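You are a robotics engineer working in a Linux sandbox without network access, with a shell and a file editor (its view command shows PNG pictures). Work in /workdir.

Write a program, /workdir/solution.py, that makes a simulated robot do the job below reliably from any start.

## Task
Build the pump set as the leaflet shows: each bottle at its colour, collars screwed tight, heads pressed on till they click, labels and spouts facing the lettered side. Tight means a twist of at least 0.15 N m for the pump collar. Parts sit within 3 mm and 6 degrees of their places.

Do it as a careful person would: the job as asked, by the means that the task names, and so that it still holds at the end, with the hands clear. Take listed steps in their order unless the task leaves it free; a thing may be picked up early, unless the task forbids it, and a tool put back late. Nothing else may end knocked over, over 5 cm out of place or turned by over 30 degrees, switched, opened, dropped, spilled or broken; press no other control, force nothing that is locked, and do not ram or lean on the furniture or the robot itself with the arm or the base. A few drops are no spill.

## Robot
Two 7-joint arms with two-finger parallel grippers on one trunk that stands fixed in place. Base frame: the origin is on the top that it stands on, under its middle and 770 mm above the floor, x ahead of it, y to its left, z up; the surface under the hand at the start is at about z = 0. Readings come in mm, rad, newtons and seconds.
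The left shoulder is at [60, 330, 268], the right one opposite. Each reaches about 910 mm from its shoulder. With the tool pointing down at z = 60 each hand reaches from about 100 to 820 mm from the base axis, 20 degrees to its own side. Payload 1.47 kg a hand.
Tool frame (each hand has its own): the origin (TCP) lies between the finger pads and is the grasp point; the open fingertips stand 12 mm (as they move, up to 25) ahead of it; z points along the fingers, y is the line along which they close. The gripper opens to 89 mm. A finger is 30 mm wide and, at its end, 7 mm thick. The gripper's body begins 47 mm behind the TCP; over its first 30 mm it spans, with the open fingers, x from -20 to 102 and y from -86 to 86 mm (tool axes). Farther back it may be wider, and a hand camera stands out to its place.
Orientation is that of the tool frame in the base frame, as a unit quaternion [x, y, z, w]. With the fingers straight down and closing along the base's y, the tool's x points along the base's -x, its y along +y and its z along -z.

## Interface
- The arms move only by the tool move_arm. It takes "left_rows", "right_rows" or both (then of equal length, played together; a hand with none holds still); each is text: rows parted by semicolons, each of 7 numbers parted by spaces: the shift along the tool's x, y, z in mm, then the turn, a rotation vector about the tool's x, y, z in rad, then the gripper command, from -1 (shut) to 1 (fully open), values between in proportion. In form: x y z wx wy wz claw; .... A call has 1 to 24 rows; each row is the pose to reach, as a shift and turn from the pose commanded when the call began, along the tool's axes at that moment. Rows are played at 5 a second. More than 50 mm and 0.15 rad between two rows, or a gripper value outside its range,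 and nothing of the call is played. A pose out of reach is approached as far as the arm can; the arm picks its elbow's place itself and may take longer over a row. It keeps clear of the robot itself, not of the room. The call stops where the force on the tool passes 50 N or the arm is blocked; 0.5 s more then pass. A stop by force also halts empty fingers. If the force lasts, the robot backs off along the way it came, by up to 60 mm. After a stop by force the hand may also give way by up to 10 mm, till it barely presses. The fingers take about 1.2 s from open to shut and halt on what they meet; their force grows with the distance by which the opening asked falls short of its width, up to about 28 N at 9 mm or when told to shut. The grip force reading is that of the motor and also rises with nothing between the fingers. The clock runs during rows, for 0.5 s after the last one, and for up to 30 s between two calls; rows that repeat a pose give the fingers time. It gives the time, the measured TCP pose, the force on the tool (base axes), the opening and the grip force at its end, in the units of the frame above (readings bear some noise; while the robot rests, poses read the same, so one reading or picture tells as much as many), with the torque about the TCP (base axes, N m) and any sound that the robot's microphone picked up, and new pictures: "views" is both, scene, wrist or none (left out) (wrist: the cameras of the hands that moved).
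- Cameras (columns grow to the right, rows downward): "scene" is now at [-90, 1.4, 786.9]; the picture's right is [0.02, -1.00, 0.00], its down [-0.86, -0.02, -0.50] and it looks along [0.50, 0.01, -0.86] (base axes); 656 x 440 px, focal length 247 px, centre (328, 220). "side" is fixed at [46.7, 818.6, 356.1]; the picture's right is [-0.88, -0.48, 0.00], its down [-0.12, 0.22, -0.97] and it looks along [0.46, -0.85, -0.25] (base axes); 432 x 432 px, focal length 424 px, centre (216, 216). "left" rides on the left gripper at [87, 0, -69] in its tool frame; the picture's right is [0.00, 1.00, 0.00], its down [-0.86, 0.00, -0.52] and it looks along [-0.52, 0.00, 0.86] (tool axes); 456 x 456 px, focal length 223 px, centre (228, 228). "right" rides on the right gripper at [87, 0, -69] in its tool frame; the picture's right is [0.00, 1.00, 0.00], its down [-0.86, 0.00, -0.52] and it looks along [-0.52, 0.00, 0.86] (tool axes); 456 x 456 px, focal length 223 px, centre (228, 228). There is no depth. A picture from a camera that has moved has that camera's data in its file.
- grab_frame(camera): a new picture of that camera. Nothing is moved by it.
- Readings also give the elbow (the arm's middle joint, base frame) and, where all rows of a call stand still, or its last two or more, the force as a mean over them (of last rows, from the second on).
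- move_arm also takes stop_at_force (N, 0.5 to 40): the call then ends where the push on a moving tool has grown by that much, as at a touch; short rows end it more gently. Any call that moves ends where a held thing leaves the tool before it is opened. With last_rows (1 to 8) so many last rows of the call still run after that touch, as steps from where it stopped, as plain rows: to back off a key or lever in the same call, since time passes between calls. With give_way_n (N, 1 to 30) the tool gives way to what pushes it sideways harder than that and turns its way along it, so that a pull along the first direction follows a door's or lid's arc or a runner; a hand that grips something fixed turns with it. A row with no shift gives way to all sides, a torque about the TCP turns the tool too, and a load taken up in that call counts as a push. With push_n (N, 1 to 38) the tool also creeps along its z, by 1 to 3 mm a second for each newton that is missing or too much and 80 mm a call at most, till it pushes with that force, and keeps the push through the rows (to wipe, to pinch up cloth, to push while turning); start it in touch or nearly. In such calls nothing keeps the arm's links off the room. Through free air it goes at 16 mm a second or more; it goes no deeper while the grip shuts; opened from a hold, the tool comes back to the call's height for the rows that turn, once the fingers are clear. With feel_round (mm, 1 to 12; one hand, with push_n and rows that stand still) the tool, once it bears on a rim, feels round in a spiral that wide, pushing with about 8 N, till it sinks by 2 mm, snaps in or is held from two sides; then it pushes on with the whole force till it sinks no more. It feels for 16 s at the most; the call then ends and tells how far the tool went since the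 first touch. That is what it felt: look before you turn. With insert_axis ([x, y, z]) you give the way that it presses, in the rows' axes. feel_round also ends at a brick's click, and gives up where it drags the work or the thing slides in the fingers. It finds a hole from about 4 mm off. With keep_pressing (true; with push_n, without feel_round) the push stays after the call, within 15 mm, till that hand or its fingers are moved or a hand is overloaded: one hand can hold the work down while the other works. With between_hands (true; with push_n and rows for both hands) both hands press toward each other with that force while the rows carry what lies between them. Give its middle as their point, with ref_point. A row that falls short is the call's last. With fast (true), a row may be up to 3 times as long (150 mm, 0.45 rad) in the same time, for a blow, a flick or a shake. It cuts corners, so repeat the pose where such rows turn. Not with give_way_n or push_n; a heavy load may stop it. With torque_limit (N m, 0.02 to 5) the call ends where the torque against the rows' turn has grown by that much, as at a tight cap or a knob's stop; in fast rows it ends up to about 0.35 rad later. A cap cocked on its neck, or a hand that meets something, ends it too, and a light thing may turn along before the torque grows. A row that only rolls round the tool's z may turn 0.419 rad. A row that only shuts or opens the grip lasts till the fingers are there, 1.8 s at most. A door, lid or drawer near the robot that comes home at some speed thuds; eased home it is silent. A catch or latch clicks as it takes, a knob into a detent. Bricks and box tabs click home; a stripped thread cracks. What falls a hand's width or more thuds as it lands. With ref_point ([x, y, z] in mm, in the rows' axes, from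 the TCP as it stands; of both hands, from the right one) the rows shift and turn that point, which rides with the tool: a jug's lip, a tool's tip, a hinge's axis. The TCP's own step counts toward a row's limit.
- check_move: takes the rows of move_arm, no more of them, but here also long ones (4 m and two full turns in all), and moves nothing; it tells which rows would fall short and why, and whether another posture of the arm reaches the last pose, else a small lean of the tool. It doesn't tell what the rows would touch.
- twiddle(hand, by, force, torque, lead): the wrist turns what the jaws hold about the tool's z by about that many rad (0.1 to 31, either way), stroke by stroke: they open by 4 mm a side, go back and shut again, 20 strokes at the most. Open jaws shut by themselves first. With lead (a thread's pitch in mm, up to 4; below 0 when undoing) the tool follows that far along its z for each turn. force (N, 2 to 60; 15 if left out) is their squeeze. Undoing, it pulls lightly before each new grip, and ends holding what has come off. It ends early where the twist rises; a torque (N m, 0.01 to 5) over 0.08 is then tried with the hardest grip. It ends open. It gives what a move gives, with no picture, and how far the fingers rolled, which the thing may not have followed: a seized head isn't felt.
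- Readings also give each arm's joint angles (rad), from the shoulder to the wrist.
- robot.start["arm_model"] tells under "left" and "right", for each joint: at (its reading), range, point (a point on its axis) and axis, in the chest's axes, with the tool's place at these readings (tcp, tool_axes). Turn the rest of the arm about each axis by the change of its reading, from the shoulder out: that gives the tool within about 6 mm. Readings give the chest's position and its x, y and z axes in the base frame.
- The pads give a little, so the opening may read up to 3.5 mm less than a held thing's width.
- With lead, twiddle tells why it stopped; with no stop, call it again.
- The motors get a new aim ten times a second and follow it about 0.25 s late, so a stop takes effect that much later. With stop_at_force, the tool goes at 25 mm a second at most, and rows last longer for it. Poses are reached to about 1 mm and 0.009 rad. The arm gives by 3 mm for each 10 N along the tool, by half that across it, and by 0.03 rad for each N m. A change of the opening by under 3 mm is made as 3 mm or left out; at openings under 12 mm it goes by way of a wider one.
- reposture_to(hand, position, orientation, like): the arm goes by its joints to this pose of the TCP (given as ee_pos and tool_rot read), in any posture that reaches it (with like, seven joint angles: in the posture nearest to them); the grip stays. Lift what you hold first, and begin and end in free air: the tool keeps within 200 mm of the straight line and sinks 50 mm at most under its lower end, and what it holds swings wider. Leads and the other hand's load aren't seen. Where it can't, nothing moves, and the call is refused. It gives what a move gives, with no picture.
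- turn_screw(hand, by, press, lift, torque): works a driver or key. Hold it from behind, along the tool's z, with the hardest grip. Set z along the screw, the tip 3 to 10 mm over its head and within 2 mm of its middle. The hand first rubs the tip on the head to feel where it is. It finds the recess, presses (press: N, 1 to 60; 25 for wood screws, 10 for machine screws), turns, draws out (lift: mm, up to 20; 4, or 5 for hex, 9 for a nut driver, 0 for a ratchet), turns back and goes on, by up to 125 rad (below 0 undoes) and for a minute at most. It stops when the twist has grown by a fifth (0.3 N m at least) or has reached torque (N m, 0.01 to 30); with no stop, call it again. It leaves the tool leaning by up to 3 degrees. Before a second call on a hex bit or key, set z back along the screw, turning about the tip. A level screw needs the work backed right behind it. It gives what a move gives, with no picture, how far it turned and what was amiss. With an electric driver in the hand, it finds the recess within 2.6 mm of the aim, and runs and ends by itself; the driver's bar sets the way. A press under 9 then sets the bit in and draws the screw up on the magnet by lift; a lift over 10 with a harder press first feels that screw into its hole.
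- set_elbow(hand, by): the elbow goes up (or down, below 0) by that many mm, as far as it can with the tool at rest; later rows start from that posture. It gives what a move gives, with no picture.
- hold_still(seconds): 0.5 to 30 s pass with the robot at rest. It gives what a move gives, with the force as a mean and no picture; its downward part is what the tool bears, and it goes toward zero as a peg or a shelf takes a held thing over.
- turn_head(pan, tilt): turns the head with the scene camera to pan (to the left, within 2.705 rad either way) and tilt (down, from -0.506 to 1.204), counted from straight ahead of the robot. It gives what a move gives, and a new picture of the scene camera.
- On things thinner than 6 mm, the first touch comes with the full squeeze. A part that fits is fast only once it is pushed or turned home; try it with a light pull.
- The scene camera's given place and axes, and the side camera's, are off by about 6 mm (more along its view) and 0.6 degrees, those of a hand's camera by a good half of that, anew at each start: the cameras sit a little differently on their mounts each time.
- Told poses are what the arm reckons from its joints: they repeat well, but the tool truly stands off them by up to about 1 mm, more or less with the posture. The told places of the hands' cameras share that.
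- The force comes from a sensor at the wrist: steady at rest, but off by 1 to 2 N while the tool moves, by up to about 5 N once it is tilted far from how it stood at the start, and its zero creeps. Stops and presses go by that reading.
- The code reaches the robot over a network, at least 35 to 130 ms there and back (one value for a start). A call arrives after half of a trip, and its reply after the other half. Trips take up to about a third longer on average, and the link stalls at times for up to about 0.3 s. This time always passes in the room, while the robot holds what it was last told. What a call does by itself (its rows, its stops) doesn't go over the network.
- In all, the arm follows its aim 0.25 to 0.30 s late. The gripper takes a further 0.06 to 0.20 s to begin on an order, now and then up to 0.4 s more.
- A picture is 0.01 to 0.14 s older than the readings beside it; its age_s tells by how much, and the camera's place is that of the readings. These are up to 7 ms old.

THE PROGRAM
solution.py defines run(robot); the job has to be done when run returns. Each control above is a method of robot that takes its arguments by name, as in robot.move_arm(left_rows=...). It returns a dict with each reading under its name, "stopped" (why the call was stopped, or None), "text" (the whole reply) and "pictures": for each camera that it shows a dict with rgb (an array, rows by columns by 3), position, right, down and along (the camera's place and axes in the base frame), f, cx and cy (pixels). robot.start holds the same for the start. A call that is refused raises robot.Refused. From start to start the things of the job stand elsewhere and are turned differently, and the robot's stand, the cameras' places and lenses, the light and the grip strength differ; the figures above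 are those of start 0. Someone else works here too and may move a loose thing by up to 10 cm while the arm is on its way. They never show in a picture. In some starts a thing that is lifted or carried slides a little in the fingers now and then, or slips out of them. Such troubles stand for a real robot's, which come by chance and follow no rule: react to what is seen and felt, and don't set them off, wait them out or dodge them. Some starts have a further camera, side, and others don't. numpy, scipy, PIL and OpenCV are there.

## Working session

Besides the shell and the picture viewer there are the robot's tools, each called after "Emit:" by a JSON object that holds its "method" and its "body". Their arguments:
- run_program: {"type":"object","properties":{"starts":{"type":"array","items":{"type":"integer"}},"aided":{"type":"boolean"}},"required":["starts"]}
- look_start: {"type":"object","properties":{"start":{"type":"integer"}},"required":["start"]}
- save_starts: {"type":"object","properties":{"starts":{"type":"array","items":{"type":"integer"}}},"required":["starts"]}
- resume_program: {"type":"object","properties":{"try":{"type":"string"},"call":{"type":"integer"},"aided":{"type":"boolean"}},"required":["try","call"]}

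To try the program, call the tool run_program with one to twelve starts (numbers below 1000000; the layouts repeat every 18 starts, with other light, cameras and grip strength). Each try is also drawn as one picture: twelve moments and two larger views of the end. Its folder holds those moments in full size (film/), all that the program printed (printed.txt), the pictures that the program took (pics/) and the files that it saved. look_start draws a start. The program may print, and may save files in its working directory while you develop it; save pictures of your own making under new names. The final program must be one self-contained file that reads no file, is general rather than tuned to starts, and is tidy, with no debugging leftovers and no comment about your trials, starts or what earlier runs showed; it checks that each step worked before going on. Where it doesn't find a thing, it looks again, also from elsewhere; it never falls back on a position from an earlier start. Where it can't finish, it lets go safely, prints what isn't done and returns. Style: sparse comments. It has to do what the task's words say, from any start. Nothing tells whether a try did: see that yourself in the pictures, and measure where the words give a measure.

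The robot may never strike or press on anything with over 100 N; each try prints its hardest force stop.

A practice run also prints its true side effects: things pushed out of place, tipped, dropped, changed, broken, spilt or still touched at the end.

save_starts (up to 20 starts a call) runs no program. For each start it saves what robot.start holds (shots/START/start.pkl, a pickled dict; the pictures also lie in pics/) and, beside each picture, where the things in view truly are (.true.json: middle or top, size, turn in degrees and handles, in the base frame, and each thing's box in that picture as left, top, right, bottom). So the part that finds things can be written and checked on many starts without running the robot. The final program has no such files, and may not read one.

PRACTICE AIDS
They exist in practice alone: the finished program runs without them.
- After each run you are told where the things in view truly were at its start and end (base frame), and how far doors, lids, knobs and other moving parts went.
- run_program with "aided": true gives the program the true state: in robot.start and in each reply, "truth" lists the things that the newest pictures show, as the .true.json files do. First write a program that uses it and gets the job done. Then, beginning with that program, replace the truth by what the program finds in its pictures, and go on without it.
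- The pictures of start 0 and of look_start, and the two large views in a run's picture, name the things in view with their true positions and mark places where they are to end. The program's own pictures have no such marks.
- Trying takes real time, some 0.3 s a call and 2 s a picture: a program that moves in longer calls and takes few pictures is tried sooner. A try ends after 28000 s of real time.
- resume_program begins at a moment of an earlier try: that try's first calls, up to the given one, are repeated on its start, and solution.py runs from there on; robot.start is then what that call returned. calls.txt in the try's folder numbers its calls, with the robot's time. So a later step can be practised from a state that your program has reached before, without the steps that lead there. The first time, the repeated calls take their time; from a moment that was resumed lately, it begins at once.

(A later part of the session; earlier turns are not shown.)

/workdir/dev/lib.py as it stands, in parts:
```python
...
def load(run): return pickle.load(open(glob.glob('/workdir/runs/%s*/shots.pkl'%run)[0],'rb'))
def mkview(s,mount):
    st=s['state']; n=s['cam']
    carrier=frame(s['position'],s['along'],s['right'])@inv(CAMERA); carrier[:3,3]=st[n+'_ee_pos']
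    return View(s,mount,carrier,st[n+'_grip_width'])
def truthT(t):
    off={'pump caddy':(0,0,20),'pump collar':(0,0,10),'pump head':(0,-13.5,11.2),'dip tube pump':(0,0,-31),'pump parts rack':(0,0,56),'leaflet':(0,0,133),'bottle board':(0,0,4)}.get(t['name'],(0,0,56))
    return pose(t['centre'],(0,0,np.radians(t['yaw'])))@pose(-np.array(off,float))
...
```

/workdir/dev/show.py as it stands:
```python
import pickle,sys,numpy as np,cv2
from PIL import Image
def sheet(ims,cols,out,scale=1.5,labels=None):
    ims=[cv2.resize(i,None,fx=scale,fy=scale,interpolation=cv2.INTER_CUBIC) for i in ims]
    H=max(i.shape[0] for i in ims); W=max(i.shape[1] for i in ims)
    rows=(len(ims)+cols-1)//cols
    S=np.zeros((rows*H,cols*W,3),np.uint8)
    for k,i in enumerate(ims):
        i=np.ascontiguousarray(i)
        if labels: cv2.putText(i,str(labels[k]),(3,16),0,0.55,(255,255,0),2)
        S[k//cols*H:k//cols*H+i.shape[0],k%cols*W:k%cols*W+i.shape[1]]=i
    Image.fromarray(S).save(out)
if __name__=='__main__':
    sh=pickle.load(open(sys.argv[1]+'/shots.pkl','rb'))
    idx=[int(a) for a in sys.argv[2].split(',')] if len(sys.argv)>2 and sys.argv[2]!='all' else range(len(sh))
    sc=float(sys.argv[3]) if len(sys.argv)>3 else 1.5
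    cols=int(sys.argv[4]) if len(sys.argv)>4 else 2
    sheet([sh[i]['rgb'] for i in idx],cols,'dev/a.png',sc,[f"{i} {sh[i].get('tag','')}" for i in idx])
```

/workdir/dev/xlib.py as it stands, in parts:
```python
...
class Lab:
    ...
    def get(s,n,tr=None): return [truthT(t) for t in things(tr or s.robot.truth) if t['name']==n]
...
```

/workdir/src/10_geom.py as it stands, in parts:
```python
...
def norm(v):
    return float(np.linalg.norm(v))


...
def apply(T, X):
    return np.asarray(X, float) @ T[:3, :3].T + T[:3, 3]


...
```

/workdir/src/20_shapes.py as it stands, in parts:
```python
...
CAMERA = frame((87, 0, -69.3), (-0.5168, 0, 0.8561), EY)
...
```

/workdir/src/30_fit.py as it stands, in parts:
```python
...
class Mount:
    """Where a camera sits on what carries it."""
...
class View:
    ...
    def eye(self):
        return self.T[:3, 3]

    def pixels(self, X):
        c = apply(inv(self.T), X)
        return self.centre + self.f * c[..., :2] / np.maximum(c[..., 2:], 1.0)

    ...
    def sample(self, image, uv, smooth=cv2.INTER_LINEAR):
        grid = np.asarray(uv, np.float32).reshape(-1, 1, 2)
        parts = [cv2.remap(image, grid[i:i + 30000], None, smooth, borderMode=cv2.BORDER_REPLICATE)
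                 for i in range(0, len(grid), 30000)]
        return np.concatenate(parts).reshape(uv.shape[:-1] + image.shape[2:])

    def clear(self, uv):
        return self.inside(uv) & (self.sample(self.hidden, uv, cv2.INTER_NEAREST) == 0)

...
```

Emit:
{"method": "run_program", "body": {"starts": [19,23,24,26,27,28,29,30,32,33,34,35], "aided": true}}

```text
start 19: the program ran to its end; ended at 69 s after 41 calls; force stops 0; side effects: none; picture: runs/016_start19/film.png
truly, at the start (base frame, mm): pump caddy middle [378.0, 75.0, 20.0], turned 88.0 degrees; teal pump bottle middle [406.0, 288.0, 64.0], turned -70.0 degrees; dip tube pump middle [465.0, -132.0, 81.0], turned -91.0 degrees; purple pump bottle middle [482.0, 300.0, 64.0], turned 176.0 degrees; dip tube pump middle [463.0, -194.0, 81.0], turned -91.0 degrees; orange pump bottle middle [329.0, 300.0, 64.0], turned -148.0 degrees; dip tube pump middle [462.0, -256.0, 81.0], turned -91.0 degrees; pump collar middle [380.0, -131.0, 18.0], turned -91.0 degrees; pump head middle [334.0, -108.0, 19.0], turned -171.0 degrees; pump collar middle [378.0, -193.0, 18.0], turned -91.0 degrees; pump head middle [202.0, -188.0, 11.0], turned -18.0 degrees; pump collar middle [377.0, -255.0, 18.0], turned -91.0 degrees; pump head middle [317.0, -245.0, 19.0], turned 5.0 degrees; pump parts rack middle [373.0, -192.0, 56.0], turned -91.0 degrees; hair roller middle [350.0, -554.0, 133.0], turned 180.0 degrees; bottle board middle [375.0, 272.0, 4.0], turned -90.0 degrees
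truly, at the end (base frame, mm): pump caddy middle [378.0, 75.0, 20.0], turned 88.0 degrees; teal pump bottle middle [406.0, 288.0, 64.0], turned -70.0 degrees; dip tube pump middle [465.0, -132.0, 81.0], turned -91.0 degrees; purple pump bottle middle [482.0, 300.0, 64.0], turned 176.0 degrees; dip tube pump middle [463.0, -194.0, 81.0], turned -91.0 degrees; orange pump bottle middle [329.0, 300.0, 64.0], turned -148.0 degrees; dip tube pump middle [462.0, -256.0, 81.0], turned -91.0 degrees; pump collar middle [380.0, -131.0, 18.0], turned -91.0 degrees; pump head middle [334.0, -108.0, 19.0], turned -171.0 degrees; pump collar middle [378.0, -193.0, 18.0], turned -91.0 degrees; pump head middle [202.0, -188.0, 11.0], turned -18.0 degrees; pump collar middle [377.0, -255.0, 18.0], turned -91.0 degrees; pump head middle [317.0, -245.0, 19.0], turned 5.0 degrees; bottle board middle [375.0, 272.0, 4.0], turned -90.0 degrees; hair roller middle [300.0, -554.0, 133.0], turned 180.0 degrees; pump parts rack middle [373.0, -192.0, 56.0], turned -91.0 degrees
right [ 202. -188.   96.] (40, 0, 1.4) 3.6 [ 0.2 -1.2  0.4  2.8  0.4  1.5  0.9]
others [('hair roller', [300.0, -554.0, 133.0])]

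start 23: the program ran to its end; ended at 72 s after 42 calls; force stops 0; side effects: none; picture: runs/016_start23/film.png
truly, at the start (base frame, mm): pump caddy middle [333.0, 39.0, 20.0], turned -1.0 degrees; teal pump bottle middle [344.0, 256.0, 64.0], turned -65.0 degrees; dip tube pump middle [475.0, -160.0, 81.0], turned -90.0 degrees; purple pump bottle middle [464.0, 233.0, 64.0], turned -97.0 degrees; dip tube pump middle [475.0, -222.0, 81.0], turned -90.0 degrees; orange pump bottle middle [252.0, 221.0, 64.0], turned -96.0 degrees; dip tube pump middle [476.0, -284.0, 81.0], turned -90.0 degrees; pump collar middle [390.0, -161.0, 18.0], turned -90.0 degrees; pump head middle [292.0, -142.0, 19.0], turned 150.0 degrees; pump collar middle [425.0, -218.0, 18.0], turned 58.0 degrees; pump head middle [272.0, -212.0, 19.0], turned 46.0 degrees; pump collar middle [330.0, -338.0, 15.0], turned 102.0 degrees; pump head middle [302.0, -286.0, 19.0], turned -90.0 degrees; pump parts rack middle [385.0, -223.0, 56.0], turned -90.0 degrees; bottle board middle [361.0, 250.0, 4.0], turned -87.0 degrees; leaflet middle [692.0, 131.0, 133.0], turned -87.0 degrees
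truly, at the end (base frame, mm): pump caddy middle [333.0, 39.0, 20.0], turned -1.0 degrees; teal pump bottle middle [344.0, 256.0, 64.0], turned -65.0 degrees; dip tube pump middle [475.0, -160.0, 81.0], turned -90.0 degrees; purple pump bottle middle [464.0, 233.0, 64.0], turned -97.0 degrees; dip tube pump middle [475.0, -222.0, 81.0], turned -90.0 degrees; orange pump bottle middle [252.0, 221.0, 64.0], turned -96.0 degrees; dip tube pump middle [476.0, -284.0, 81.0], turned -90.0 degrees; pump collar middle [390.0, -161.0, 18.0], turned -90.0 degrees; pump head middle [292.0, -142.0, 19.0], turned 150.0 degrees; pump collar middle [425.0, -218.0, 18.0], turned 58.0 degrees; pump head middle [272.0, -212.0, 19.0], turned 46.0 degrees; pump collar middle [330.0, -338.0, 15.0], turned 102.0 degrees; pump head middle [302.0, -286.0, 19.0], turned -90.0 degrees; bottle board middle [361.0, 250.0, 4.0], turned -87.0 degrees; pump parts rack middle [385.0, -223.0, 56.0], turned -90.0 degrees; hair roller middle [300.0, -604.0, 133.0], turned 180.0 degrees
others [('hair roller', [300.0, -604.0, 133.0])]

start 24: the program ran to its end; ended at 66 s after 40 calls; force stops 0; side effects: none; picture: runs/016_start24/film.png
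truly, at the start (base frame, mm): pump caddy middle [341.0, 7.0, 20.0], turned -65.0 degrees; teal pump bottle middle [297.0, 280.0, 64.0], turned -53.0 degrees; dip tube pump middle [403.0, -247.0, 81.0], turned -89.0 degrees; purple pump bottle middle [388.0, 272.0, 64.0], turned 70.0 degrees; dip tube pump middle [404.0, -309.0, 81.0], turned -89.0 degrees; orange pump bottle middle [118.0, 215.0, 24.0], turned 0.0 degrees; dip tube pump middle [406.0, -371.0, 81.0], turned -89.0 degrees; pump collar middle [333.0, -197.0, 16.0], turned 21.0 degrees; pump head middle [210.0, -217.0, 19.0], turned 14.0 degrees; pump collar middle [290.0, -300.0, 18.0], turned 110.0 degrees; pump head middle [225.0, -319.0, 19.0], turned 45.0 degrees; pump collar middle [305.0, -406.0, 18.0], turned -22.0 degrees; pump head middle [226.0, -395.0, 19.0], turned 31.0 degrees; leaflet middle [586.0, 111.0, 133.0], turned -87.0 degrees; hair roller middle [300.0, -654.0, 133.0], turned -180.0 degrees; pump parts rack middle [314.0, -311.0, 56.0], turned -89.0 degrees
truly, at the end (base frame, mm): pump caddy middle [341.0, 7.0, 20.0], turned -65.0 degrees; teal pump bottle middle [297.0, 280.0, 64.0], turned -53.0 degrees; dip tube pump middle [403.0, -247.0, 81.0], turned -89.0 degrees; purple pump bottle middle [388.0, 272.0, 64.0], turned 70.0 degrees; dip tube pump middle [404.0, -309.0, 81.0], turned -89.0 degrees; orange pump bottle middle [118.0, 215.0, 24.0], turned 0.0 degrees; dip tube pump middle [406.0, -371.0, 81.0], turned -89.0 degrees; pump collar middle [333.0, -197.0, 16.0], turned 21.0 degrees; pump head middle [210.0, -217.0, 19.0], turned 14.0 degrees; pump collar middle [290.0, -300.0, 18.0], turned 110.0 degrees; pump head middle [225.0, -319.0, 19.0], turned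 45.0 degrees; pump collar middle [305.0, -406.0, 18.0], turned -22.0 degrees; pump head middle [226.0, -395.0, 19.0], turned 31.0 degrees; leaflet middle [586.0, 111.0, 133.0], turned -87.0 degrees; pump parts rack middle [314.0, -311.0, 56.0], turned -89.0 degrees; bottle board middle [314.0, 280.0, 4.0], turned -80.0 degrees
right [ 333. -197.  101.] (80, 0, 1.4) 1.9 [-0.1 -0.6  0.4  2.6  0.3  1.2  1.1]
no view [118. 215.  98.]
others [('hair roller', [300.0, -654.0, 133.0])]

start 26: the program ran to its end; ended at 69 s after 41 calls; force stops 0; side effects: none; picture: runs/016_start26/film.png
truly, at the start (base frame, mm): pump caddy middle [351.0, 2.0, 20.0], turned -179.0 degrees; teal pump bottle middle [367.0, 290.0, 64.0], turned -82.0 degrees; dip tube pump middle [465.0, -160.0, 81.0], turned -101.0 degrees; purple pump bottle middle [516.0, 370.0, 62.0], turned 49.0 degrees; dip tube pump middle [453.0, -221.0, 81.0], turned -101.0 degrees; orange pump bottle middle [239.0, 334.0, 64.0], turned -120.0 degrees; dip tube pump middle [440.0, -281.0, 81.0], turned -101.0 degrees; pump collar middle [412.0, -116.0, 18.0], turned 164.0 degrees; pump head middle [260.0, -113.0, 19.0], turned -110.0 degrees; pump collar middle [369.0, -204.0, 18.0], turned -101.0 degrees; pump head middle [283.0, -186.0, 19.0], turned -101.0 degrees; pump collar middle [387.0, -268.0, 18.0], turned 12.0 degrees; pump head middle [223.0, -238.0, 19.0], turned -59.0 degrees; pump parts rack middle [365.0, -203.0, 56.0], turned -101.0 degrees; leaflet middle [674.0, 182.0, 133.0], turned -86.0 degrees; hair roller middle [350.0, -554.0, 133.0], turned 180.0 degrees
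truly, at the end (base frame, mm): pump caddy middle [351.0, 2.0, 20.0], turned -179.0 degrees; teal pump bottle middle [367.0, 290.0, 64.0], turned -82.0 degrees; dip tube pump middle [465.0, -160.0, 81.0], turned -101.0 degrees; purple pump bottle middle [516.0, 370.0, 62.0], turned 49.0 degrees; dip tube pump middle [453.0, -221.0, 81.0], turned -101.0 degrees; orange pump bottle middle [239.0, 334.0, 64.0], turned -120.0 degrees; dip tube pump middle [440.0, -281.0, 81.0], turned -101.0 degrees; pump collar middle [412.0, -116.0, 18.0], turned 164.0 degrees; pump head middle [260.0, -113.0, 19.0], turned -110.0 degrees; pump collar middle [369.0, -204.0, 18.0], turned -101.0 degrees; pump head middle [283.0, -186.0, 19.0], turned -101.0 degrees; pump collar middle [387.0, -268.0, 18.0], turned 12.0 degrees; pump head middle [223.0, -238.0, 19.0], turned -59.0 degrees; bottle board middle [367.0, 332.0, 4.0], turned -87.0 degrees; leaflet middle [674.0, 182.0, 133.0], turned -86.0 degrees; hair roller middle [300.0, -554.0, 133.0], turned 180.0 degrees
others [('hair roller', [300.0, -554.0, 133.0])]

start 27: the program ran to its end; ended at 77 s after 50 calls; force stops 0; side effects: none; picture: runs/016_start27/film.png
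truly, at the start (base frame, mm): pump caddy middle [329.0, -22.0, 20.0], turned -140.0 degrees; teal pump bottle middle [362.0, 249.0, 64.0], turned 41.0 degrees; dip tube pump middle [457.0, -241.0, 81.0], turned -89.0 degrees; purple pump bottle middle [490.0, 273.0, 64.0], turned -122.0 degrees; dip tube pump middle [457.0, -303.0, 81.0], turned -89.0 degrees; orange pump bottle middle [173.0, 156.0, 24.0], turned 20.0 degrees; dip tube pump middle [458.0, -365.0, 81.0], turned -89.0 degrees; pump collar middle [381.0, -229.0, 18.0], turned 88.0 degrees; pump head middle [283.0, -243.0, 19.0], turned -89.0 degrees; pump collar middle [385.0, -342.0, 18.0], turned 84.0 degrees; pump head middle [270.0, -148.0, 11.0], turned -137.0 degrees; pump collar middle [405.0, -396.0, 18.0], turned -171.0 degrees; pump head middle [263.0, -452.0, 9.0], turned -5.0 degrees; pump parts rack middle [367.0, -304.0, 56.0], turned -89.0 degrees; leaflet middle [684.0, 18.0, 133.0], turned -101.0 degrees; hair roller middle [350.0, -654.0, 133.0], turned -180.0 degrees
truly, at the end (base frame, mm): pump caddy middle [329.0, -22.0, 20.0], turned -140.0 degrees; teal pump bottle middle [362.0, 249.0, 64.0], turned 41.0 degrees; dip tube pump middle [457.0, -241.0, 81.0], turned -89.0 degrees; purple pump bottle middle [490.0, 273.0, 64.0], turned -122.0 degrees; dip tube pump middle [457.0, -303.0, 81.0], turned -89.0 degrees; orange pump bottle middle [173.0, 156.0, 24.0], turned 20.0 degrees; dip tube pump middle [458.0, -365.0, 81.0], turned -89.0 degrees; pump collar middle [381.0, -229.0, 18.0], turned 88.0 degrees; pump head middle [283.0, -243.0, 19.0], turned -89.0 degrees; pump collar middle [385.0, -342.0, 18.0], turned 84.0 degrees; pump head middle [270.0, -148.0, 11.0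], turned -137.0 degrees; pump collar middle [405.0, -396.0, 18.0], turned -171.0 degrees; pump head middle [263.0, -452.0, 9.0], turned -5.0 degrees; bottle board middle [381.0, 246.0, 4.0], turned -86.0 degrees; pump parts rack middle [367.0, -304.0, 56.0], turned -89.0 degrees; hair roller middle [300.0, -654.0, 133.0], turned -180.0 degrees
no room [ 263. -452.   94.]
left [173. 156.  98.] (0, 0, 0.8) 3.5 [-0.1 -0.6  0.7  2.4 -2.8 -1.2  1.8]
others [('hair roller', [300.0, -654.0, 133.0])]

start 28: the program ran to its end; ended at 91 s after 57 calls; force stops 0; side effects: none; picture: runs/016_start28/film.png
truly, at the start (base frame, mm): pump caddy middle [339.0, 101.0, 20.0], turned 67.0 degrees; teal pump bottle middle [333.0, 368.0, 64.0], turned 86.0 degrees; dip tube pump middle [455.0, -138.0, 81.0], turned -90.0 degrees; purple pump bottle middle [475.0, 324.0, 64.0], turned -57.0 degrees; dip tube pump middle [455.0, -200.0, 81.0], turned -90.0 degrees; orange pump bottle middle [229.0, 385.0, 64.0], turned -14.0 degrees; dip tube pump middle [455.0, -262.0, 81.0], turned -90.0 degrees; pump collar middle [363.0, -86.0, 15.0], turned 45.0 degrees; pump head middle [255.0, -103.0, 19.0], turned 179.0 degrees; pump collar middle [390.0, -182.0, 18.0], turned -2.0 degrees; pump head middle [253.0, -189.0, 19.0], turned 117.0 degrees; pump collar middle [399.0, -269.0, 18.0], turned -11.0 degrees; pump head middle [196.0, -335.0, 11.0], turned 39.0 degrees; pump parts rack middle [365.0, -200.0, 56.0], turned -90.0 degrees; hair roller middle [350.0, -554.0, 133.0], turned 180.0 degrees; hair roller middle [300.0, -554.0, 133.0], turned 180.0 degrees
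truly, at the end (base frame, mm): pump caddy middle [339.0, 101.0, 20.0], turned 67.0 degrees; teal pump bottle middle [333.0, 368.0, 64.0], turned 86.0 degrees; dip tube pump middle [455.0, -138.0, 81.0], turned -90.0 degrees; purple pump bottle middle [475.0, 324.0, 64.0], turned -57.0 degrees; dip tube pump middle [455.0, -200.0, 81.0], turned -90.0 degrees; orange pump bottle middle [229.0, 385.0, 64.0], turned -14.0 degrees; dip tube pump middle [455.0, -262.0, 81.0], turned -90.0 degrees; pump collar middle [363.0, -86.0, 15.0], turned 45.0 degrees; pump head middle [255.0, -103.0, 19.0], turned 179.0 degrees; pump collar middle [390.0, -182.0, 18.0], turned -2.0 degrees; pump head middle [253.0, -189.0, 19.0], turned 117.0 degrees; pump collar middle [399.0, -269.0, 18.0], turned -11.0 degrees; pump head middle [196.0, -335.0, 11.0], turned 39.0 degrees; bottle board middle [349.0, 350.0, 4.0], turned -93.0 degrees; hair roller middle [300.0, -554.0, 133.0], turned 180.0 degrees; hair roller middle [250.0, -554.0, 133.0], turned 180.0 degrees
  REFUSED reposture_to it found no way there; nothing moved
  REFUSED reposture_to it found no way there; nothing moved
  REFUSED reposture_to it found no way there; nothing moved
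setback the right arm was refused its way [ 196. -335.   96.]
right [363. -86. 100.] (40, 0, 1.4) 1.0 [ 0.6 -0.3  0.1  2.3  0.   1.1  1.4]
others [('hair roller', [250.0, -554.0, 133.0])]

start 29: the program ran to its end; ended at 72 s after 42 calls; force stops 0; side effects: none; picture: runs/016_start29/film.png
truly, at the start (base frame, mm): pump caddy middle [312.0, 114.0, 20.0], turned 178.0 degrees; teal pump bottle middle [385.0, 341.0, 64.0], turned 167.0 degrees; dip tube pump middle [475.0, -146.0, 81.0], turned -90.0 degrees; purple pump bottle middle [487.0, 293.0, 64.0], turned 35.0 degrees; dip tube pump middle [475.0, -208.0, 81.0], turned -90.0 degrees; orange pump bottle middle [273.0, 276.0, 64.0], turned -27.0 degrees; dip tube pump middle [476.0, -270.0, 81.0], turned -90.0 degrees; pump collar middle [403.0, -110.0, 18.0], turned -122.0 degrees; pump head middle [236.0, -115.0, 8.0], turned -124.0 degrees; pump collar middle [429.0, -215.0, 18.0], turned 119.0 degrees; pump head middle [275.0, -180.0, 19.0], turned 76.0 degrees; pump collar middle [340.0, -267.0, 18.0], turned 3.0 degrees; pump head middle [273.0, -314.0, 19.0], turned 81.0 degrees; pump parts rack middle [385.0, -208.0, 56.0], turned -90.0 degrees; hair roller middle [350.0, -554.0, 133.0], turned 180.0 degrees; hair roller middle [300.0, -554.0, 133.0], turned 180.0 degrees
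truly, at the end (base frame, mm): pump caddy middle [312.0, 114.0, 20.0], turned 178.0 degrees; teal pump bottle middle [385.0, 341.0, 64.0], turned 167.0 degrees; dip tube pump middle [475.0, -146.0, 81.0], turned -90.0 degrees; purple pump bottle middle [487.0, 293.0, 64.0], turned 35.0 degrees; dip tube pump middle [475.0, -208.0, 81.0], turned -90.0 degrees; orange pump bottle middle [273.0, 276.0, 64.0], turned -27.0 degrees; dip tube pump middle [476.0, -270.0, 81.0], turned -90.0 degrees; pump collar middle [403.0, -110.0, 18.0], turned -122.0 degrees; pump head middle [236.0, -115.0, 8.0], turned -124.0 degrees; pump collar middle [429.0, -215.0, 18.0], turned 119.0 degrees; pump head middle [275.0, -180.0, 19.0], turned 76.0 degrees; pump collar middle [340.0, -267.0, 18.0], turned 3.0 degrees; pump head middle [273.0, -314.0, 19.0], turned 81.0 degrees; bottle board middle [360.0, 317.0, 4.0], turned -90.0 degrees; hair roller middle [300.0, -554.0, 133.0], turned 180.0 degrees; hair roller middle [350.0, -554.0, 133.0], turned 180.0 degrees
others [('hair roller', [350.0, -554.0, 133.0])]

start 30: the program ran to its end; ended at 91 s after 53 calls; force stops 0; side effects: none; picture: runs/016_start30/film.png
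truly, at the start (base frame, mm): pump caddy middle [342.0, 122.0, 20.0], turned -74.0 degrees; teal pump bottle middle [322.0, 362.0, 64.0], turned 58.0 degrees; dip tube pump middle [440.0, -147.0, 81.0], turned -93.0 degrees; purple pump bottle middle [414.0, 369.0, 64.0], turned -70.0 degrees; dip tube pump middle [436.0, -209.0, 81.0], turned -93.0 degrees; orange pump bottle middle [221.0, 298.0, 64.0], turned -107.0 degrees; dip tube pump middle [433.0, -271.0, 81.0], turned -93.0 degrees; pump collar middle [367.0, -111.0, 18.0], turned 126.0 degrees; pump head middle [308.0, -99.0, 19.0], turned -166.0 degrees; pump collar middle [335.0, -196.0, 18.0], turned -160.0 degrees; pump head middle [247.0, -238.0, 19.0], turned 48.0 degrees; pump collar middle [348.0, -266.0, 18.0], turned -93.0 degrees; pump head middle [254.0, -337.0, 8.0], turned 7.0 degrees; pump parts rack middle [347.0, -204.0, 56.0], turned -93.0 degrees; bottle board middle [343.0, 335.0, 4.0], turned -84.0 degrees; leaflet middle [693.0, 101.0, 133.0], turned -93.0 degrees
truly, at the end (base frame, mm): pump caddy middle [342.0, 122.0, 20.0], turned -74.0 degrees; teal pump bottle middle [322.0, 362.0, 64.0], turned 58.0 degrees; dip tube pump middle [440.0, -147.0, 81.0], turned -93.0 degrees; purple pump bottle middle [414.0, 369.0, 64.0], turned -70.0 degrees; dip tube pump middle [436.0, -209.0, 81.0], turned -93.0 degrees; orange pump bottle middle [221.0, 298.0, 64.0], turned -107.0 degrees; dip tube pump middle [433.0, -271.0, 81.0], turned -93.0 degrees; pump collar middle [367.0, -111.0, 18.0], turned 126.0 degrees; pump head middle [308.0, -99.0, 19.0], turned -166.0 degrees; pump collar middle [335.0, -196.0, 18.0], turned -160.0 degrees; pump head middle [247.0, -238.0, 19.0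], turned 48.0 degrees; pump collar middle [348.0, -266.0, 18.0], turned -93.0 degrees; pump head middle [254.0, -337.0, 8.0], turned 7.0 degrees; bottle board middle [343.0, 335.0, 4.0], turned -84.0 degrees; hair roller middle [300.0, -554.0, 133.0], turned 180.0 degrees; hair roller middle [350.0, -554.0, 133.0], turned 180.0 degrees
right [ 254. -337.   93.] (0, -0.6, 0.7) 3.6 [ 0.7 -0.5 -0.5  2.5  2.9 -1.1 -1.4]
left [221. 298. 178.] (80, 1.2, 1.6) 3.8 [ 1.1 -1.4 -0.4  2.7 -0.5  1.8  0.3]
others [('hair roller', [350.0, -554.0, 133.0])]

start 32: the program ran to its end; ended at 84 s after 50 calls; force stops 0; side effects: none; picture: runs/016_start32/film.png
truly, at the start (base frame, mm): pump caddy middle [323.0, 21.0, 20.0], turned -143.0 degrees; teal pump bottle middle [367.0, 185.0, 64.0], turned 130.0 degrees; dip tube pump middle [460.0, -261.0, 81.0], turned -108.0 degrees; purple pump bottle middle [458.0, 202.0, 64.0], turned 108.0 degrees; dip tube pump middle [441.0, -320.0, 81.0], turned -108.0 degrees; orange pump bottle middle [279.0, 329.0, 24.0], turned -28.0 degrees; dip tube pump middle [422.0, -379.0, 81.0], turned -108.0 degrees; pump collar middle [351.0, -196.0, 18.0], turned 70.0 degrees; pump head middle [280.0, -195.0, 19.0], turned -10.0 degrees; pump collar middle [360.0, -294.0, 18.0], turned -108.0 degrees; pump head middle [213.0, -251.0, 10.0], turned -116.0 degrees; pump collar middle [335.0, -368.0, 18.0], turned -111.0 degrees; pump head middle [249.0, -347.0, 19.0], turned -13.0 degrees; pump parts rack middle [355.0, -292.0, 56.0], turned -108.0 degrees; hair roller middle [350.0, -654.0, 133.0], turned -180.0 degrees; hair roller middle [300.0, -654.0, 133.0], turned -180.0 degrees
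truly, at the end (base frame, mm): pump caddy middle [323.0, 21.0, 20.0], turned -143.0 degrees; teal pump bottle middle [367.0, 185.0, 64.0], turned 130.0 degrees; dip tube pump middle [460.0, -261.0, 81.0], turned -108.0 degrees; purple pump bottle middle [458.0, 202.0, 64.0], turned 108.0 degrees; dip tube pump middle [441.0, -320.0, 81.0], turned -108.0 degrees; orange pump bottle middle [279.0, 329.0, 24.0], turned -28.0 degrees; dip tube pump middle [422.0, -379.0, 81.0], turned -108.0 degrees; pump collar middle [351.0, -196.0, 18.0], turned 70.0 degrees; pump head middle [280.0, -195.0, 19.0], turned -10.0 degrees; pump collar middle [360.0, -294.0, 18.0], turned -108.0 degrees; pump head middle [213.0, -251.0, 10.0], turned -116.0 degrees; pump collar middle [335.0, -368.0, 18.0], turned -111.0 degrees; pump head middle [249.0, -347.0, 19.0], turned -13.0 degrees; bottle board middle [366.0, 222.0, 4.0], turned -87.0 degrees; pump parts rack middle [355.0, -292.0, 56.0], turned -108.0 degrees; hair roller middle [300.0, -654.0, 133.0], turned -180.0 degrees
right [ 213. -251.   95.] (0, 0.6, 0.7) 3.6 [-0.7 -0.8  0.7  2.6 -2.7 -1.3  2.4]
left [279. 329.  98.] (40, 0, 1.6) 3.3 [ 0.7 -1.1 -0.5  2.7 -0.4  1.5 -1.1]
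others [('hair roller', [300.0, -654.0, 133.0])]

start 33: the program ran to its end; ended at 94 s after 57 calls; force stops 0; side effects: none; picture: runs/016_start33/film.png
truly, at the start (base frame, mm): pump caddy middle [349.0, 77.0, 20.0], turned -154.0 degrees; teal pump bottle middle [373.0, 325.0, 64.0], turned -176.0 degrees; dip tube pump middle [455.0, -138.0, 81.0], turned -90.0 degrees; purple pump bottle middle [409.0, 195.0, 24.0], turned 136.0 degrees; dip tube pump middle [455.0, -200.0, 81.0], turned -90.0 degrees; orange pump bottle middle [238.0, 329.0, 64.0], turned 45.0 degrees; dip tube pump middle [455.0, -262.0, 81.0], turned -90.0 degrees; pump collar middle [355.0, -120.0, 18.0], turned 165.0 degrees; pump head middle [226.0, -59.0, 9.0], turned -107.0 degrees; pump collar middle [405.0, -241.0, 18.0], turned -156.0 degrees; pump head middle [339.0, -203.0, 19.0], turned 46.0 degrees; pump collar middle [399.0, -295.0, 18.0], turned -90.0 degrees; pump head middle [320.0, -310.0, 11.0], turned 123.0 degrees; pump parts rack middle [365.0, -200.0, 56.0], turned -90.0 degrees; hair roller middle [350.0, -554.0, 133.0], turned 180.0 degrees; hair roller middle [300.0, -554.0, 133.0], turned 180.0 degrees
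truly, at the end (base frame, mm): pump caddy middle [349.0, 77.0, 20.0], turned -154.0 degrees; teal pump bottle middle [373.0, 325.0, 64.0], turned -176.0 degrees; dip tube pump middle [455.0, -138.0, 81.0], turned -90.0 degrees; purple pump bottle middle [409.0, 195.0, 24.0], turned 136.0 degrees; dip tube pump middle [455.0, -200.0, 81.0], turned -90.0 degrees; orange pump bottle middle [238.0, 329.0, 64.0], turned 45.0 degrees; dip tube pump middle [455.0, -262.0, 81.0], turned -90.0 degrees; pump collar middle [355.0, -120.0, 18.0], turned 165.0 degrees; pump head middle [226.0, -59.0, 9.0], turned -107.0 degrees; pump collar middle [405.0, -241.0, 18.0], turned -156.0 degrees; pump head middle [339.0, -203.0, 19.0], turned 46.0 degrees; pump collar middle [399.0, -295.0, 18.0], turned -90.0 degrees; pump head middle [320.0, -310.0, 11.0], turned 123.0 degrees; bottle board middle [338.0, 332.0, 4.0], turned -99.0 degrees; leaflet middle [690.0, 211.0, 133.0], turned -90.0 degrees; hair roller middle [300.0, -554.0, 133.0], turned 180.0 degrees
others [('hair roller', [300.0, -554.0, 133.0])]

start 34: the program ran to its end; ended at 80 s after 48 calls; force stops 0; side effects: none; picture: runs/016_start34/film.png
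truly, at the start (base frame, mm): pump caddy middle [309.0, 163.0, 20.0], turned -122.0 degrees; teal pump bottle middle [403.0, 434.0, 64.0], turned -45.0 degrees; dip tube pump middle [486.0, -64.0, 81.0], turned -90.0 degrees; purple pump bottle middle [471.0, 321.0, 61.0], turned -133.0 degrees; dip tube pump middle [486.0, -126.0, 81.0], turned -90.0 degrees; orange pump bottle middle [258.0, 357.0, 64.0], turned 164.0 degrees; dip tube pump middle [485.0, -188.0, 81.0], turned -90.0 degrees; pump collar middle [379.0, -45.0, 18.0], turned 103.0 degrees; pump head middle [298.0, -47.0, 19.0], turned 25.0 degrees; pump collar middle [427.0, -130.0, 18.0], turned -138.0 degrees; pump head middle [312.0, -124.0, 19.0], turned -90.0 degrees; pump collar middle [429.0, -238.0, 16.0], turned 103.0 degrees; pump head middle [325.0, -211.0, 19.0], turned 159.0 degrees; leaflet middle [669.0, 209.0, 133.0], turned -89.0 degrees; pump parts rack middle [396.0, -125.0, 56.0], turned -90.0 degrees; bottle board middle [354.0, 398.0, 4.0], turned -93.0 degrees
truly, at the end (base frame, mm): pump caddy middle [309.0, 163.0, 20.0], turned -122.0 degrees; teal pump bottle middle [403.0, 434.0, 64.0], turned -45.0 degrees; dip tube pump middle [486.0, -64.0, 81.0], turned -90.0 degrees; purple pump bottle middle [471.0, 321.0, 61.0], turned -133.0 degrees; dip tube pump middle [486.0, -126.0, 81.0], turned -90.0 degrees; orange pump bottle middle [258.0, 357.0, 64.0], turned 164.0 degrees; dip tube pump middle [485.0, -188.0, 81.0], turned -90.0 degrees; pump collar middle [379.0, -45.0, 18.0], turned 103.0 degrees; pump head middle [298.0, -47.0, 19.0], turned 25.0 degrees; pump collar middle [427.0, -130.0, 18.0], turned -138.0 degrees; pump head middle [312.0, -124.0, 19.0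], turned -90.0 degrees; pump collar middle [429.0, -238.0, 16.0], turned 103.0 degrees; pump head middle [325.0, -211.0, 19.0], turned 159.0 degrees; bottle board middle [354.0, 398.0, 4.0], turned -93.0 degrees; leaflet middle [669.0, 209.0, 133.0], turned -89.0 degrees; hair roller middle [300.0, -504.0, 133.0], turned 180.0 degrees
right [ 429. -238.  101.] (80, 0, 1.4) 1.8 [ 0.  -0.3  0.2  2.3  0.1  1.1  1.3]
others [('hair roller', [300.0, -504.0, 133.0])]

start 35: the program ran to its end; ended at 70 s after 44 calls; force stops 0; side effects: none; picture: runs/016_start35/film.png
truly, at the start (base frame, mm): pump caddy middle [290.0, 139.0, 20.0], turned 37.0 degrees; teal pump bottle middle [324.0, 348.0, 64.0], turned 8.0 degrees; dip tube pump middle [401.0, -100.0, 81.0], turned -88.0 degrees; purple pump bottle middle [415.0, 377.0, 64.0], turned 98.0 degrees; dip tube pump middle [403.0, -162.0, 81.0], turned -88.0 degrees; orange pump bottle middle [177.0, 477.0, 24.0], turned -147.0 degrees; dip tube pump middle [404.0, -224.0, 81.0], turned -88.0 degrees; pump collar middle [316.0, -102.0, 18.0], turned -88.0 degrees; pump head middle [220.0, -80.0, 19.0], turned 142.0 degrees; pump collar middle [318.0, -164.0, 18.0], turned -88.0 degrees; pump head middle [233.0, -147.0, 19.0], turned 78.0 degrees; pump collar middle [333.0, -242.0, 18.0], turned -16.0 degrees; pump head middle [263.0, -234.0, 19.0], turned 169.0 degrees; pump parts rack middle [313.0, -164.0, 56.0], turned -88.0 degrees; leaflet middle [609.0, 208.0, 133.0], turned -100.0 degrees; bottle board middle [310.0, 382.0, 4.0], turned -78.0 degrees
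truly, at the end (base frame, mm): pump caddy middle [290.0, 139.0, 20.0], turned 37.0 degrees; teal pump bottle middle [324.0, 348.0, 64.0], turned 8.0 degrees; dip tube pump middle [401.0, -100.0, 81.0], turned -88.0 degrees; purple pump bottle middle [415.0, 377.0, 64.0], turned 98.0 degrees; dip tube pump middle [403.0, -162.0, 81.0], turned -88.0 degrees; orange pump bottle middle [177.0, 477.0, 24.0], turned -147.0 degrees; dip tube pump middle [404.0, -224.0, 81.0], turned -88.0 degrees; pump collar middle [316.0, -102.0, 18.0], turned -88.0 degrees; pump head middle [220.0, -80.0, 19.0], turned 142.0 degrees; pump collar middle [318.0, -164.0, 18.0], turned -88.0 degrees; pump head middle [233.0, -147.0, 19.0], turned 78.0 degrees; pump collar middle [333.0, -242.0, 18.0], turned -16.0 degrees; pump head middle [263.0, -234.0, 19.0], turned 169.0 degrees; bottle board middle [310.0, 382.0, 4.0], turned -78.0 degrees; hair roller middle [300.0, -504.0, 133.0], turned 180.0 degrees; hair roller middle [250.0, -504.0, 133.0], turned 180.0 degrees
left [177. 477.  98.] (0, 0, 0.8) 3.5 [-1.9 -0.6  0.6  2.5 -2.8 -1.2  1.8]
others [('hair roller', [250.0, -504.0, 133.0])]
```

```bash
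cd /workdir && cat >> dev/lib.py <<'E'
RUNS=sorted(glob.glob('/workdir/runs/01[56]_start*'),key=lambda r:int(r.split('start')[1]))
def loadrun(r): return pickle.load(open(r+'/shots.pkl','rb')),pickle.load(open(r+'/known.pkl','rb'))
E
cat > dev/col1.py <<'E'
from lib import *
import matplotlib
E
python3 -c "import matplotlib" ; cat > dev/col1.py <<'E'
from lib import *
for r in RUNS:
    sh,kn=loadrun(r); get=lambda n:[t for t in kn if n in t['name']]
    for cam in('left','right'):
        vs=[mkview(s,Mount(CAMERA)) for s in sh if s['cam']==cam and s['tag']=='survey']
        def col(X):
            out=[]
            for v in vs:
                uv=v.pixels(X); ok=v.clear(uv)&(np.linalg.norm(X[:,:2]-v.eye[:2],axis=1)<330)
                if ok.any(): out.append(v.sample(v.rgb,uv[ok]))
            if not out: return None
            c=np.vstack(out)+8
            return np.column_stack([np.log(c[:,0]/c[:,1]),np.log(c[:,2]/c[:,1]),np.log(c.mean(1))])
        g=np.array([(x,y,0) for x in range(120,520,10) for y in range(-480,500,10)],float)
        w=col(g); m=np.median(w,0)
        line='%s %-5s wood %s q %s %s'%(r[-2:],cam,m.round(2),(np.percentile(w,20,0)-m).round(2),(np.percentile(w,85,0)-m).round(2))
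        C=truthT(get('caddy')[0]); K=truthT(get('rack')[0])
        for n,X in (('rim',apply(C,np.array([(x,33,40) for x in range(-100,100,10)]))),('board',apply(K,np.array([(x,y,8) for x in range(-90,91,10) for y in range(-110,0,10)]))),('shelf',apply(K,np.array([(x,y,112) for x in (-85,-31,31,85) for y in range(75,106,10)]))),
                   ('or',np.array([get('orange')[0]['centre']]*3)+[(0,0,0),(0,0,9),(0,0,-9)])):
            c=col(X)
            if c is not None: line+=' %s %s'%(n,(np.median(c,0)-m).round(2))
        print(line.replace('  ',' ').replace('0.','.'))
E
cd dev && python3 col1.py
```

```text
18 left wood [ .24 -.37 5.02] q [-.1 -.09 -.22] [.1 .28 .13] rim [-.22 .34 .4 ] board [-.1  .12 .12] shelf [-.15 .17 .27] or [-.18 .32 .37]
18 right wood [ .23 -.37 5.07] q [-.1 -.11 -.14] [.1 .16 .16] rim [-.2  .33 .38] board [-.1  .14 .11] shelf [-.13 .18 .2 ] or [-.1  .22 .14]
19 left wood [ .23 -.37 5.08] q [-.1 -.07 -.25] [.11 .26 .15] rim [-.23 .37 .41] board [-.11 .15 .05] shelf [-.12 .17 .24] or [ .51 -.52 -.3 ]
19 right wood [ .16 -.31 5.06] q [-.1 -.12 -.16] [.1 .16 .18] rim [-.2  .32 .42] board [-.1  .13 .12] shelf [-.12 .17 .2 ]
20 left wood [ .31 -.43 4.97] q [-.13 -.09 -.23] [.11 .32 .18] rim [-.27 .41 .48] board [-.14 .17 .19] shelf [-.16 .2  .21] or [ .7 -.88 -.43]
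20 right wood [ .28 -.42 5.06] q [-.11 -.13 -.17] [.14 .18 .19] rim [-.23 .36 .42] board [-.11 .15 .14] shelf [-.13 .17 .21]
21 left wood [ .22 -.29 5.13] q [-.1 -.07 -.22] [.1 .25 .18] rim [-.22 .29 .44] board [-.13 .17 .21] shelf [-.15 .2  .21] or [ .3  .26 -.31]
21 right wood [ .19 -.28 5.04] q [-.1 -.12 -.17] [.12 .16 .2 ] rim [-.2  .31 .42] board [-.09 .13 .13] shelf [-.12 .16 .19]
22 left wood [ .22 -.41 5.02] q [-.09 -.06 -.26] [.1 .29 .17] rim [-.24 .39 .43] board [-.11 .16 .07] shelf [-.15 .22 .29] or [ .42 -.72 -.18]
22 right wood [ .13 -.33 5.03] q [-.1 -.08 -.2 ] [.11 .19 .18] rim [-.2  .35 .45] board [-.09 .15 .09] shelf [-.12 .18 .22]
23 left wood [ .29 -.46 4.99] q [-.08 -.07 -.24] [.09 .24 .15] rim [-.23 .4  .39] board [-.11 .17 .05] shelf [-.16 .25 .26] or [ .51 -.77 -.26]
23 right wood [ .2 -.33 4.99] q [-.08 -.1 -.17] [.11 .17 .19] rim [-.18 .34 .43] board [-.07 .13 .07] shelf [-.12 .18 .24] or [ .38 -.47 -.2 ]
24 left wood [ .29 -.38 4.85] q [-.13 -.08 -.27] [.09 .33 .21] rim [-.27 .36 .5 ] board [-.14 .14 .18] or [ .23 -.28 .1 ]
24 right wood [ .26 -.38 4.9 ] q [-.12 -.12 -.26] [.11 .17 .21] rim [-.24 .33 .41] board [-.09 .09 -.16] shelf [-.13 .13 .16]
25 left wood [ .26 -.4  4.92] q [-.12 -.07 -.19] [.08 .2 .14] rim [-.24 .37 .38] board [-.12 .15 .15] shelf [-.15 .19 .2 ] or [ .66 -.97 -.49]
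25 right wood [ .19 -.32 5.07] q [-.11 -.12 -.16] [.1 .16 .18] rim [-.2  .31 .37] board [-.1  .13 .12] shelf [-.13 .17 .2 ]
26 left wood [ .27 -.43 4.99] q [-.1 -.08 -.2 ] [.09 .18 .13] rim [-.25 .39 .38] board [-.1  .14 .05] shelf [-.13 .16 .17] or [ .56 -.68 -.34]
26 right wood [ .26 -.39 5.06] q [-.1 -.12 -.16] [.12 .15 .17] rim [-.22 .34 .42] board [-.09 .12 .12] shelf [-.12 .15 .19]
27 left wood [ .29 -.42 5.11] q [-.1 -.05 -.17] [.07 .22 .14] rim [-.24 .39 .39] board [-.11 .16 .08] or [ .31 -.36 -.09]
27 right wood [ .24 -.35 5.15] q [-.08 -.13 -.16] [.09 .14 .13] rim [-.19 .3  .33] board [-.08 .1  .09] shelf [-.11 .16 .19] or [-.1  .22 .29]
28 left wood [ .24 -.42 4.81] q [-.11 -.07 -.23] [.1 .28 .18] rim [-.26 .39 .48] board [-.11 .14 .05] shelf [-.16 .18 .16] or [ .55 -.64 -.21]
28 right wood [ .22 -.36 4.92] q [-.1 -.11 -.19] [.12 .16 .2 ] rim [-.22 .35 .49] board [-.11 .13 .16] shelf [-.13 .16 .21]
29 left wood [ .23 -.39 5.01] q [-.09 -.08 -.22] [.1 .22 .18] rim [-.23 .38 .48] board [-.12 .15 .18] shelf [-.14 .18 .23] or [ .51 -.55 -.37]
29 right wood [ .26 -.39 4.99] q [-.09 -.11 -.2 ] [.11 .17 .13] rim [-.19 .34 .38] board [-.09 .15 .09] shelf [-.11 .18 .12] or [ .51 -.76 -.31]
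30 left wood [ .2 -.32 5.11] q [-.09 -.09 -.26] [.11 .25 .15] rim [-.21 .32 .39] board [-.1  .13 .08] shelf [-.12 .15 .21] or [ .52 -.79 -.38]
30 right wood [ .19 -.27 5.11] q [-.09 -.14 -.17] [.12 .14 .17] rim [-.19 .27 .37] board [-.09 .11 .13] shelf [-.11 .13 .19]
31 left wood [ .26 -.38 5.03] q [-.14 -.14 -.2 ] [.13 .28 .2 ] rim [-.22 .33 .43] board [-.07 .08 .04] shelf [-.14 .18 .25] or [ .52 -.61 -.28]
31 right wood [ .24 -.42 4.99] q [-.13 -.1 -.15] [.09 .21 .18] rim [-.24 .38 .36] board [-.13 .17 .12] shelf [-.16 .24 .27]
32 left wood [ .23 -.4  5.03] q [-.12 -.07 -.19] [.09 .24 .14] rim [-.23 .38 .37] board [-.09 .14 -.08] or [-.19 .34 .38]
32 right wood [ .24 -.34 5.1 ] q [-.09 -.11 -.18] [.09 .16 .14] rim [-.19 .31 .38] board [-.08 .12 .05] shelf [-.12 .17 .13]
33 left wood [ .28 -.44 4.78] q [-.12 -.09 -.24] [.1 .31 .17] rim [-.26 .39 .45] board [-.13 .15 .11] shelf [-.15 .16 .16] or [ .46 -.2 -.19]
33 right wood [ .25 -.4  4.95] q [-.11 -.12 -.16] [.11 .17 .21] rim [-.23 .36 .46] board [-.12 .14 .17] shelf [-.12 .15 .2 ]
34 left wood [ .24 -.45 4.86] q [-.11 -.08 -.21] [.1 .29 .21] rim [-.22 .4  .48] board [-.1  .16 -.02] shelf [-.14 .21 .07] or [ .54 -.85 -.28]
34 right wood [ .22 -.42 4.98] q [-.1 -.06 -.13] [.07 .21 .15] rim [-.22 .4  .41] board [-.1  .16 .08] shelf [-.14 .23 .23]
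35 left wood [ .29 -.49 5.05] q [-.12 -.08 -.2 ] [.1 .29 .15] rim [-.23 .42 .42] board [-.09 .14 . ] shelf [-.15 .22 .21] or [ .33 -.69 -.11]
35 right wood [ .2 -.4  5.06] q [-.11 -.13 -.14] [.1 .19 .19] rim [-.2  .36 .38] board [-.09 .13 .08] shelf [-.13 .2  .26]Traceback (most recent call last):
  File "<string>", line 1, in <module>
    import matplotlib
ModuleNotFoundError: No module named 'matplotlib'
```

```bash
cd /workdir/dev && cat > col2.py <<'E'
from lib import *
def ramp(x,a,b): return np.clip((x-a)/(b-a),0,1)
ims=[]
for r,i in ((RUNS[2],4),(RUNS[6],5),(RUNS[4],0),(RUNS[15],6)):
    sh,kn=loadrun(r); v=mkview(sh[i],Mount(CAMERA))
    R,G,B=cv2.split(np.log(cv2.GaussianBlur(v.rgb,(0,0),.7)+12))
    L=(R+G+B)/3; L=L-np.median(L[:270])
    g=lambda a:np.dstack([a*255]*3).astype('u1')
    ims+=[v.rgb.astype('u1'),g(ramp(R-B,.5,.1)),g(ramp(L,-.4,-1.2)),g(ramp((G-B)-(R-G),-.05,.3)),g(ramp(R-G,.35,0))]
sheet(ims,5,'a.png',.85)
E
python3 col2.py
```

```text
(no output)
```

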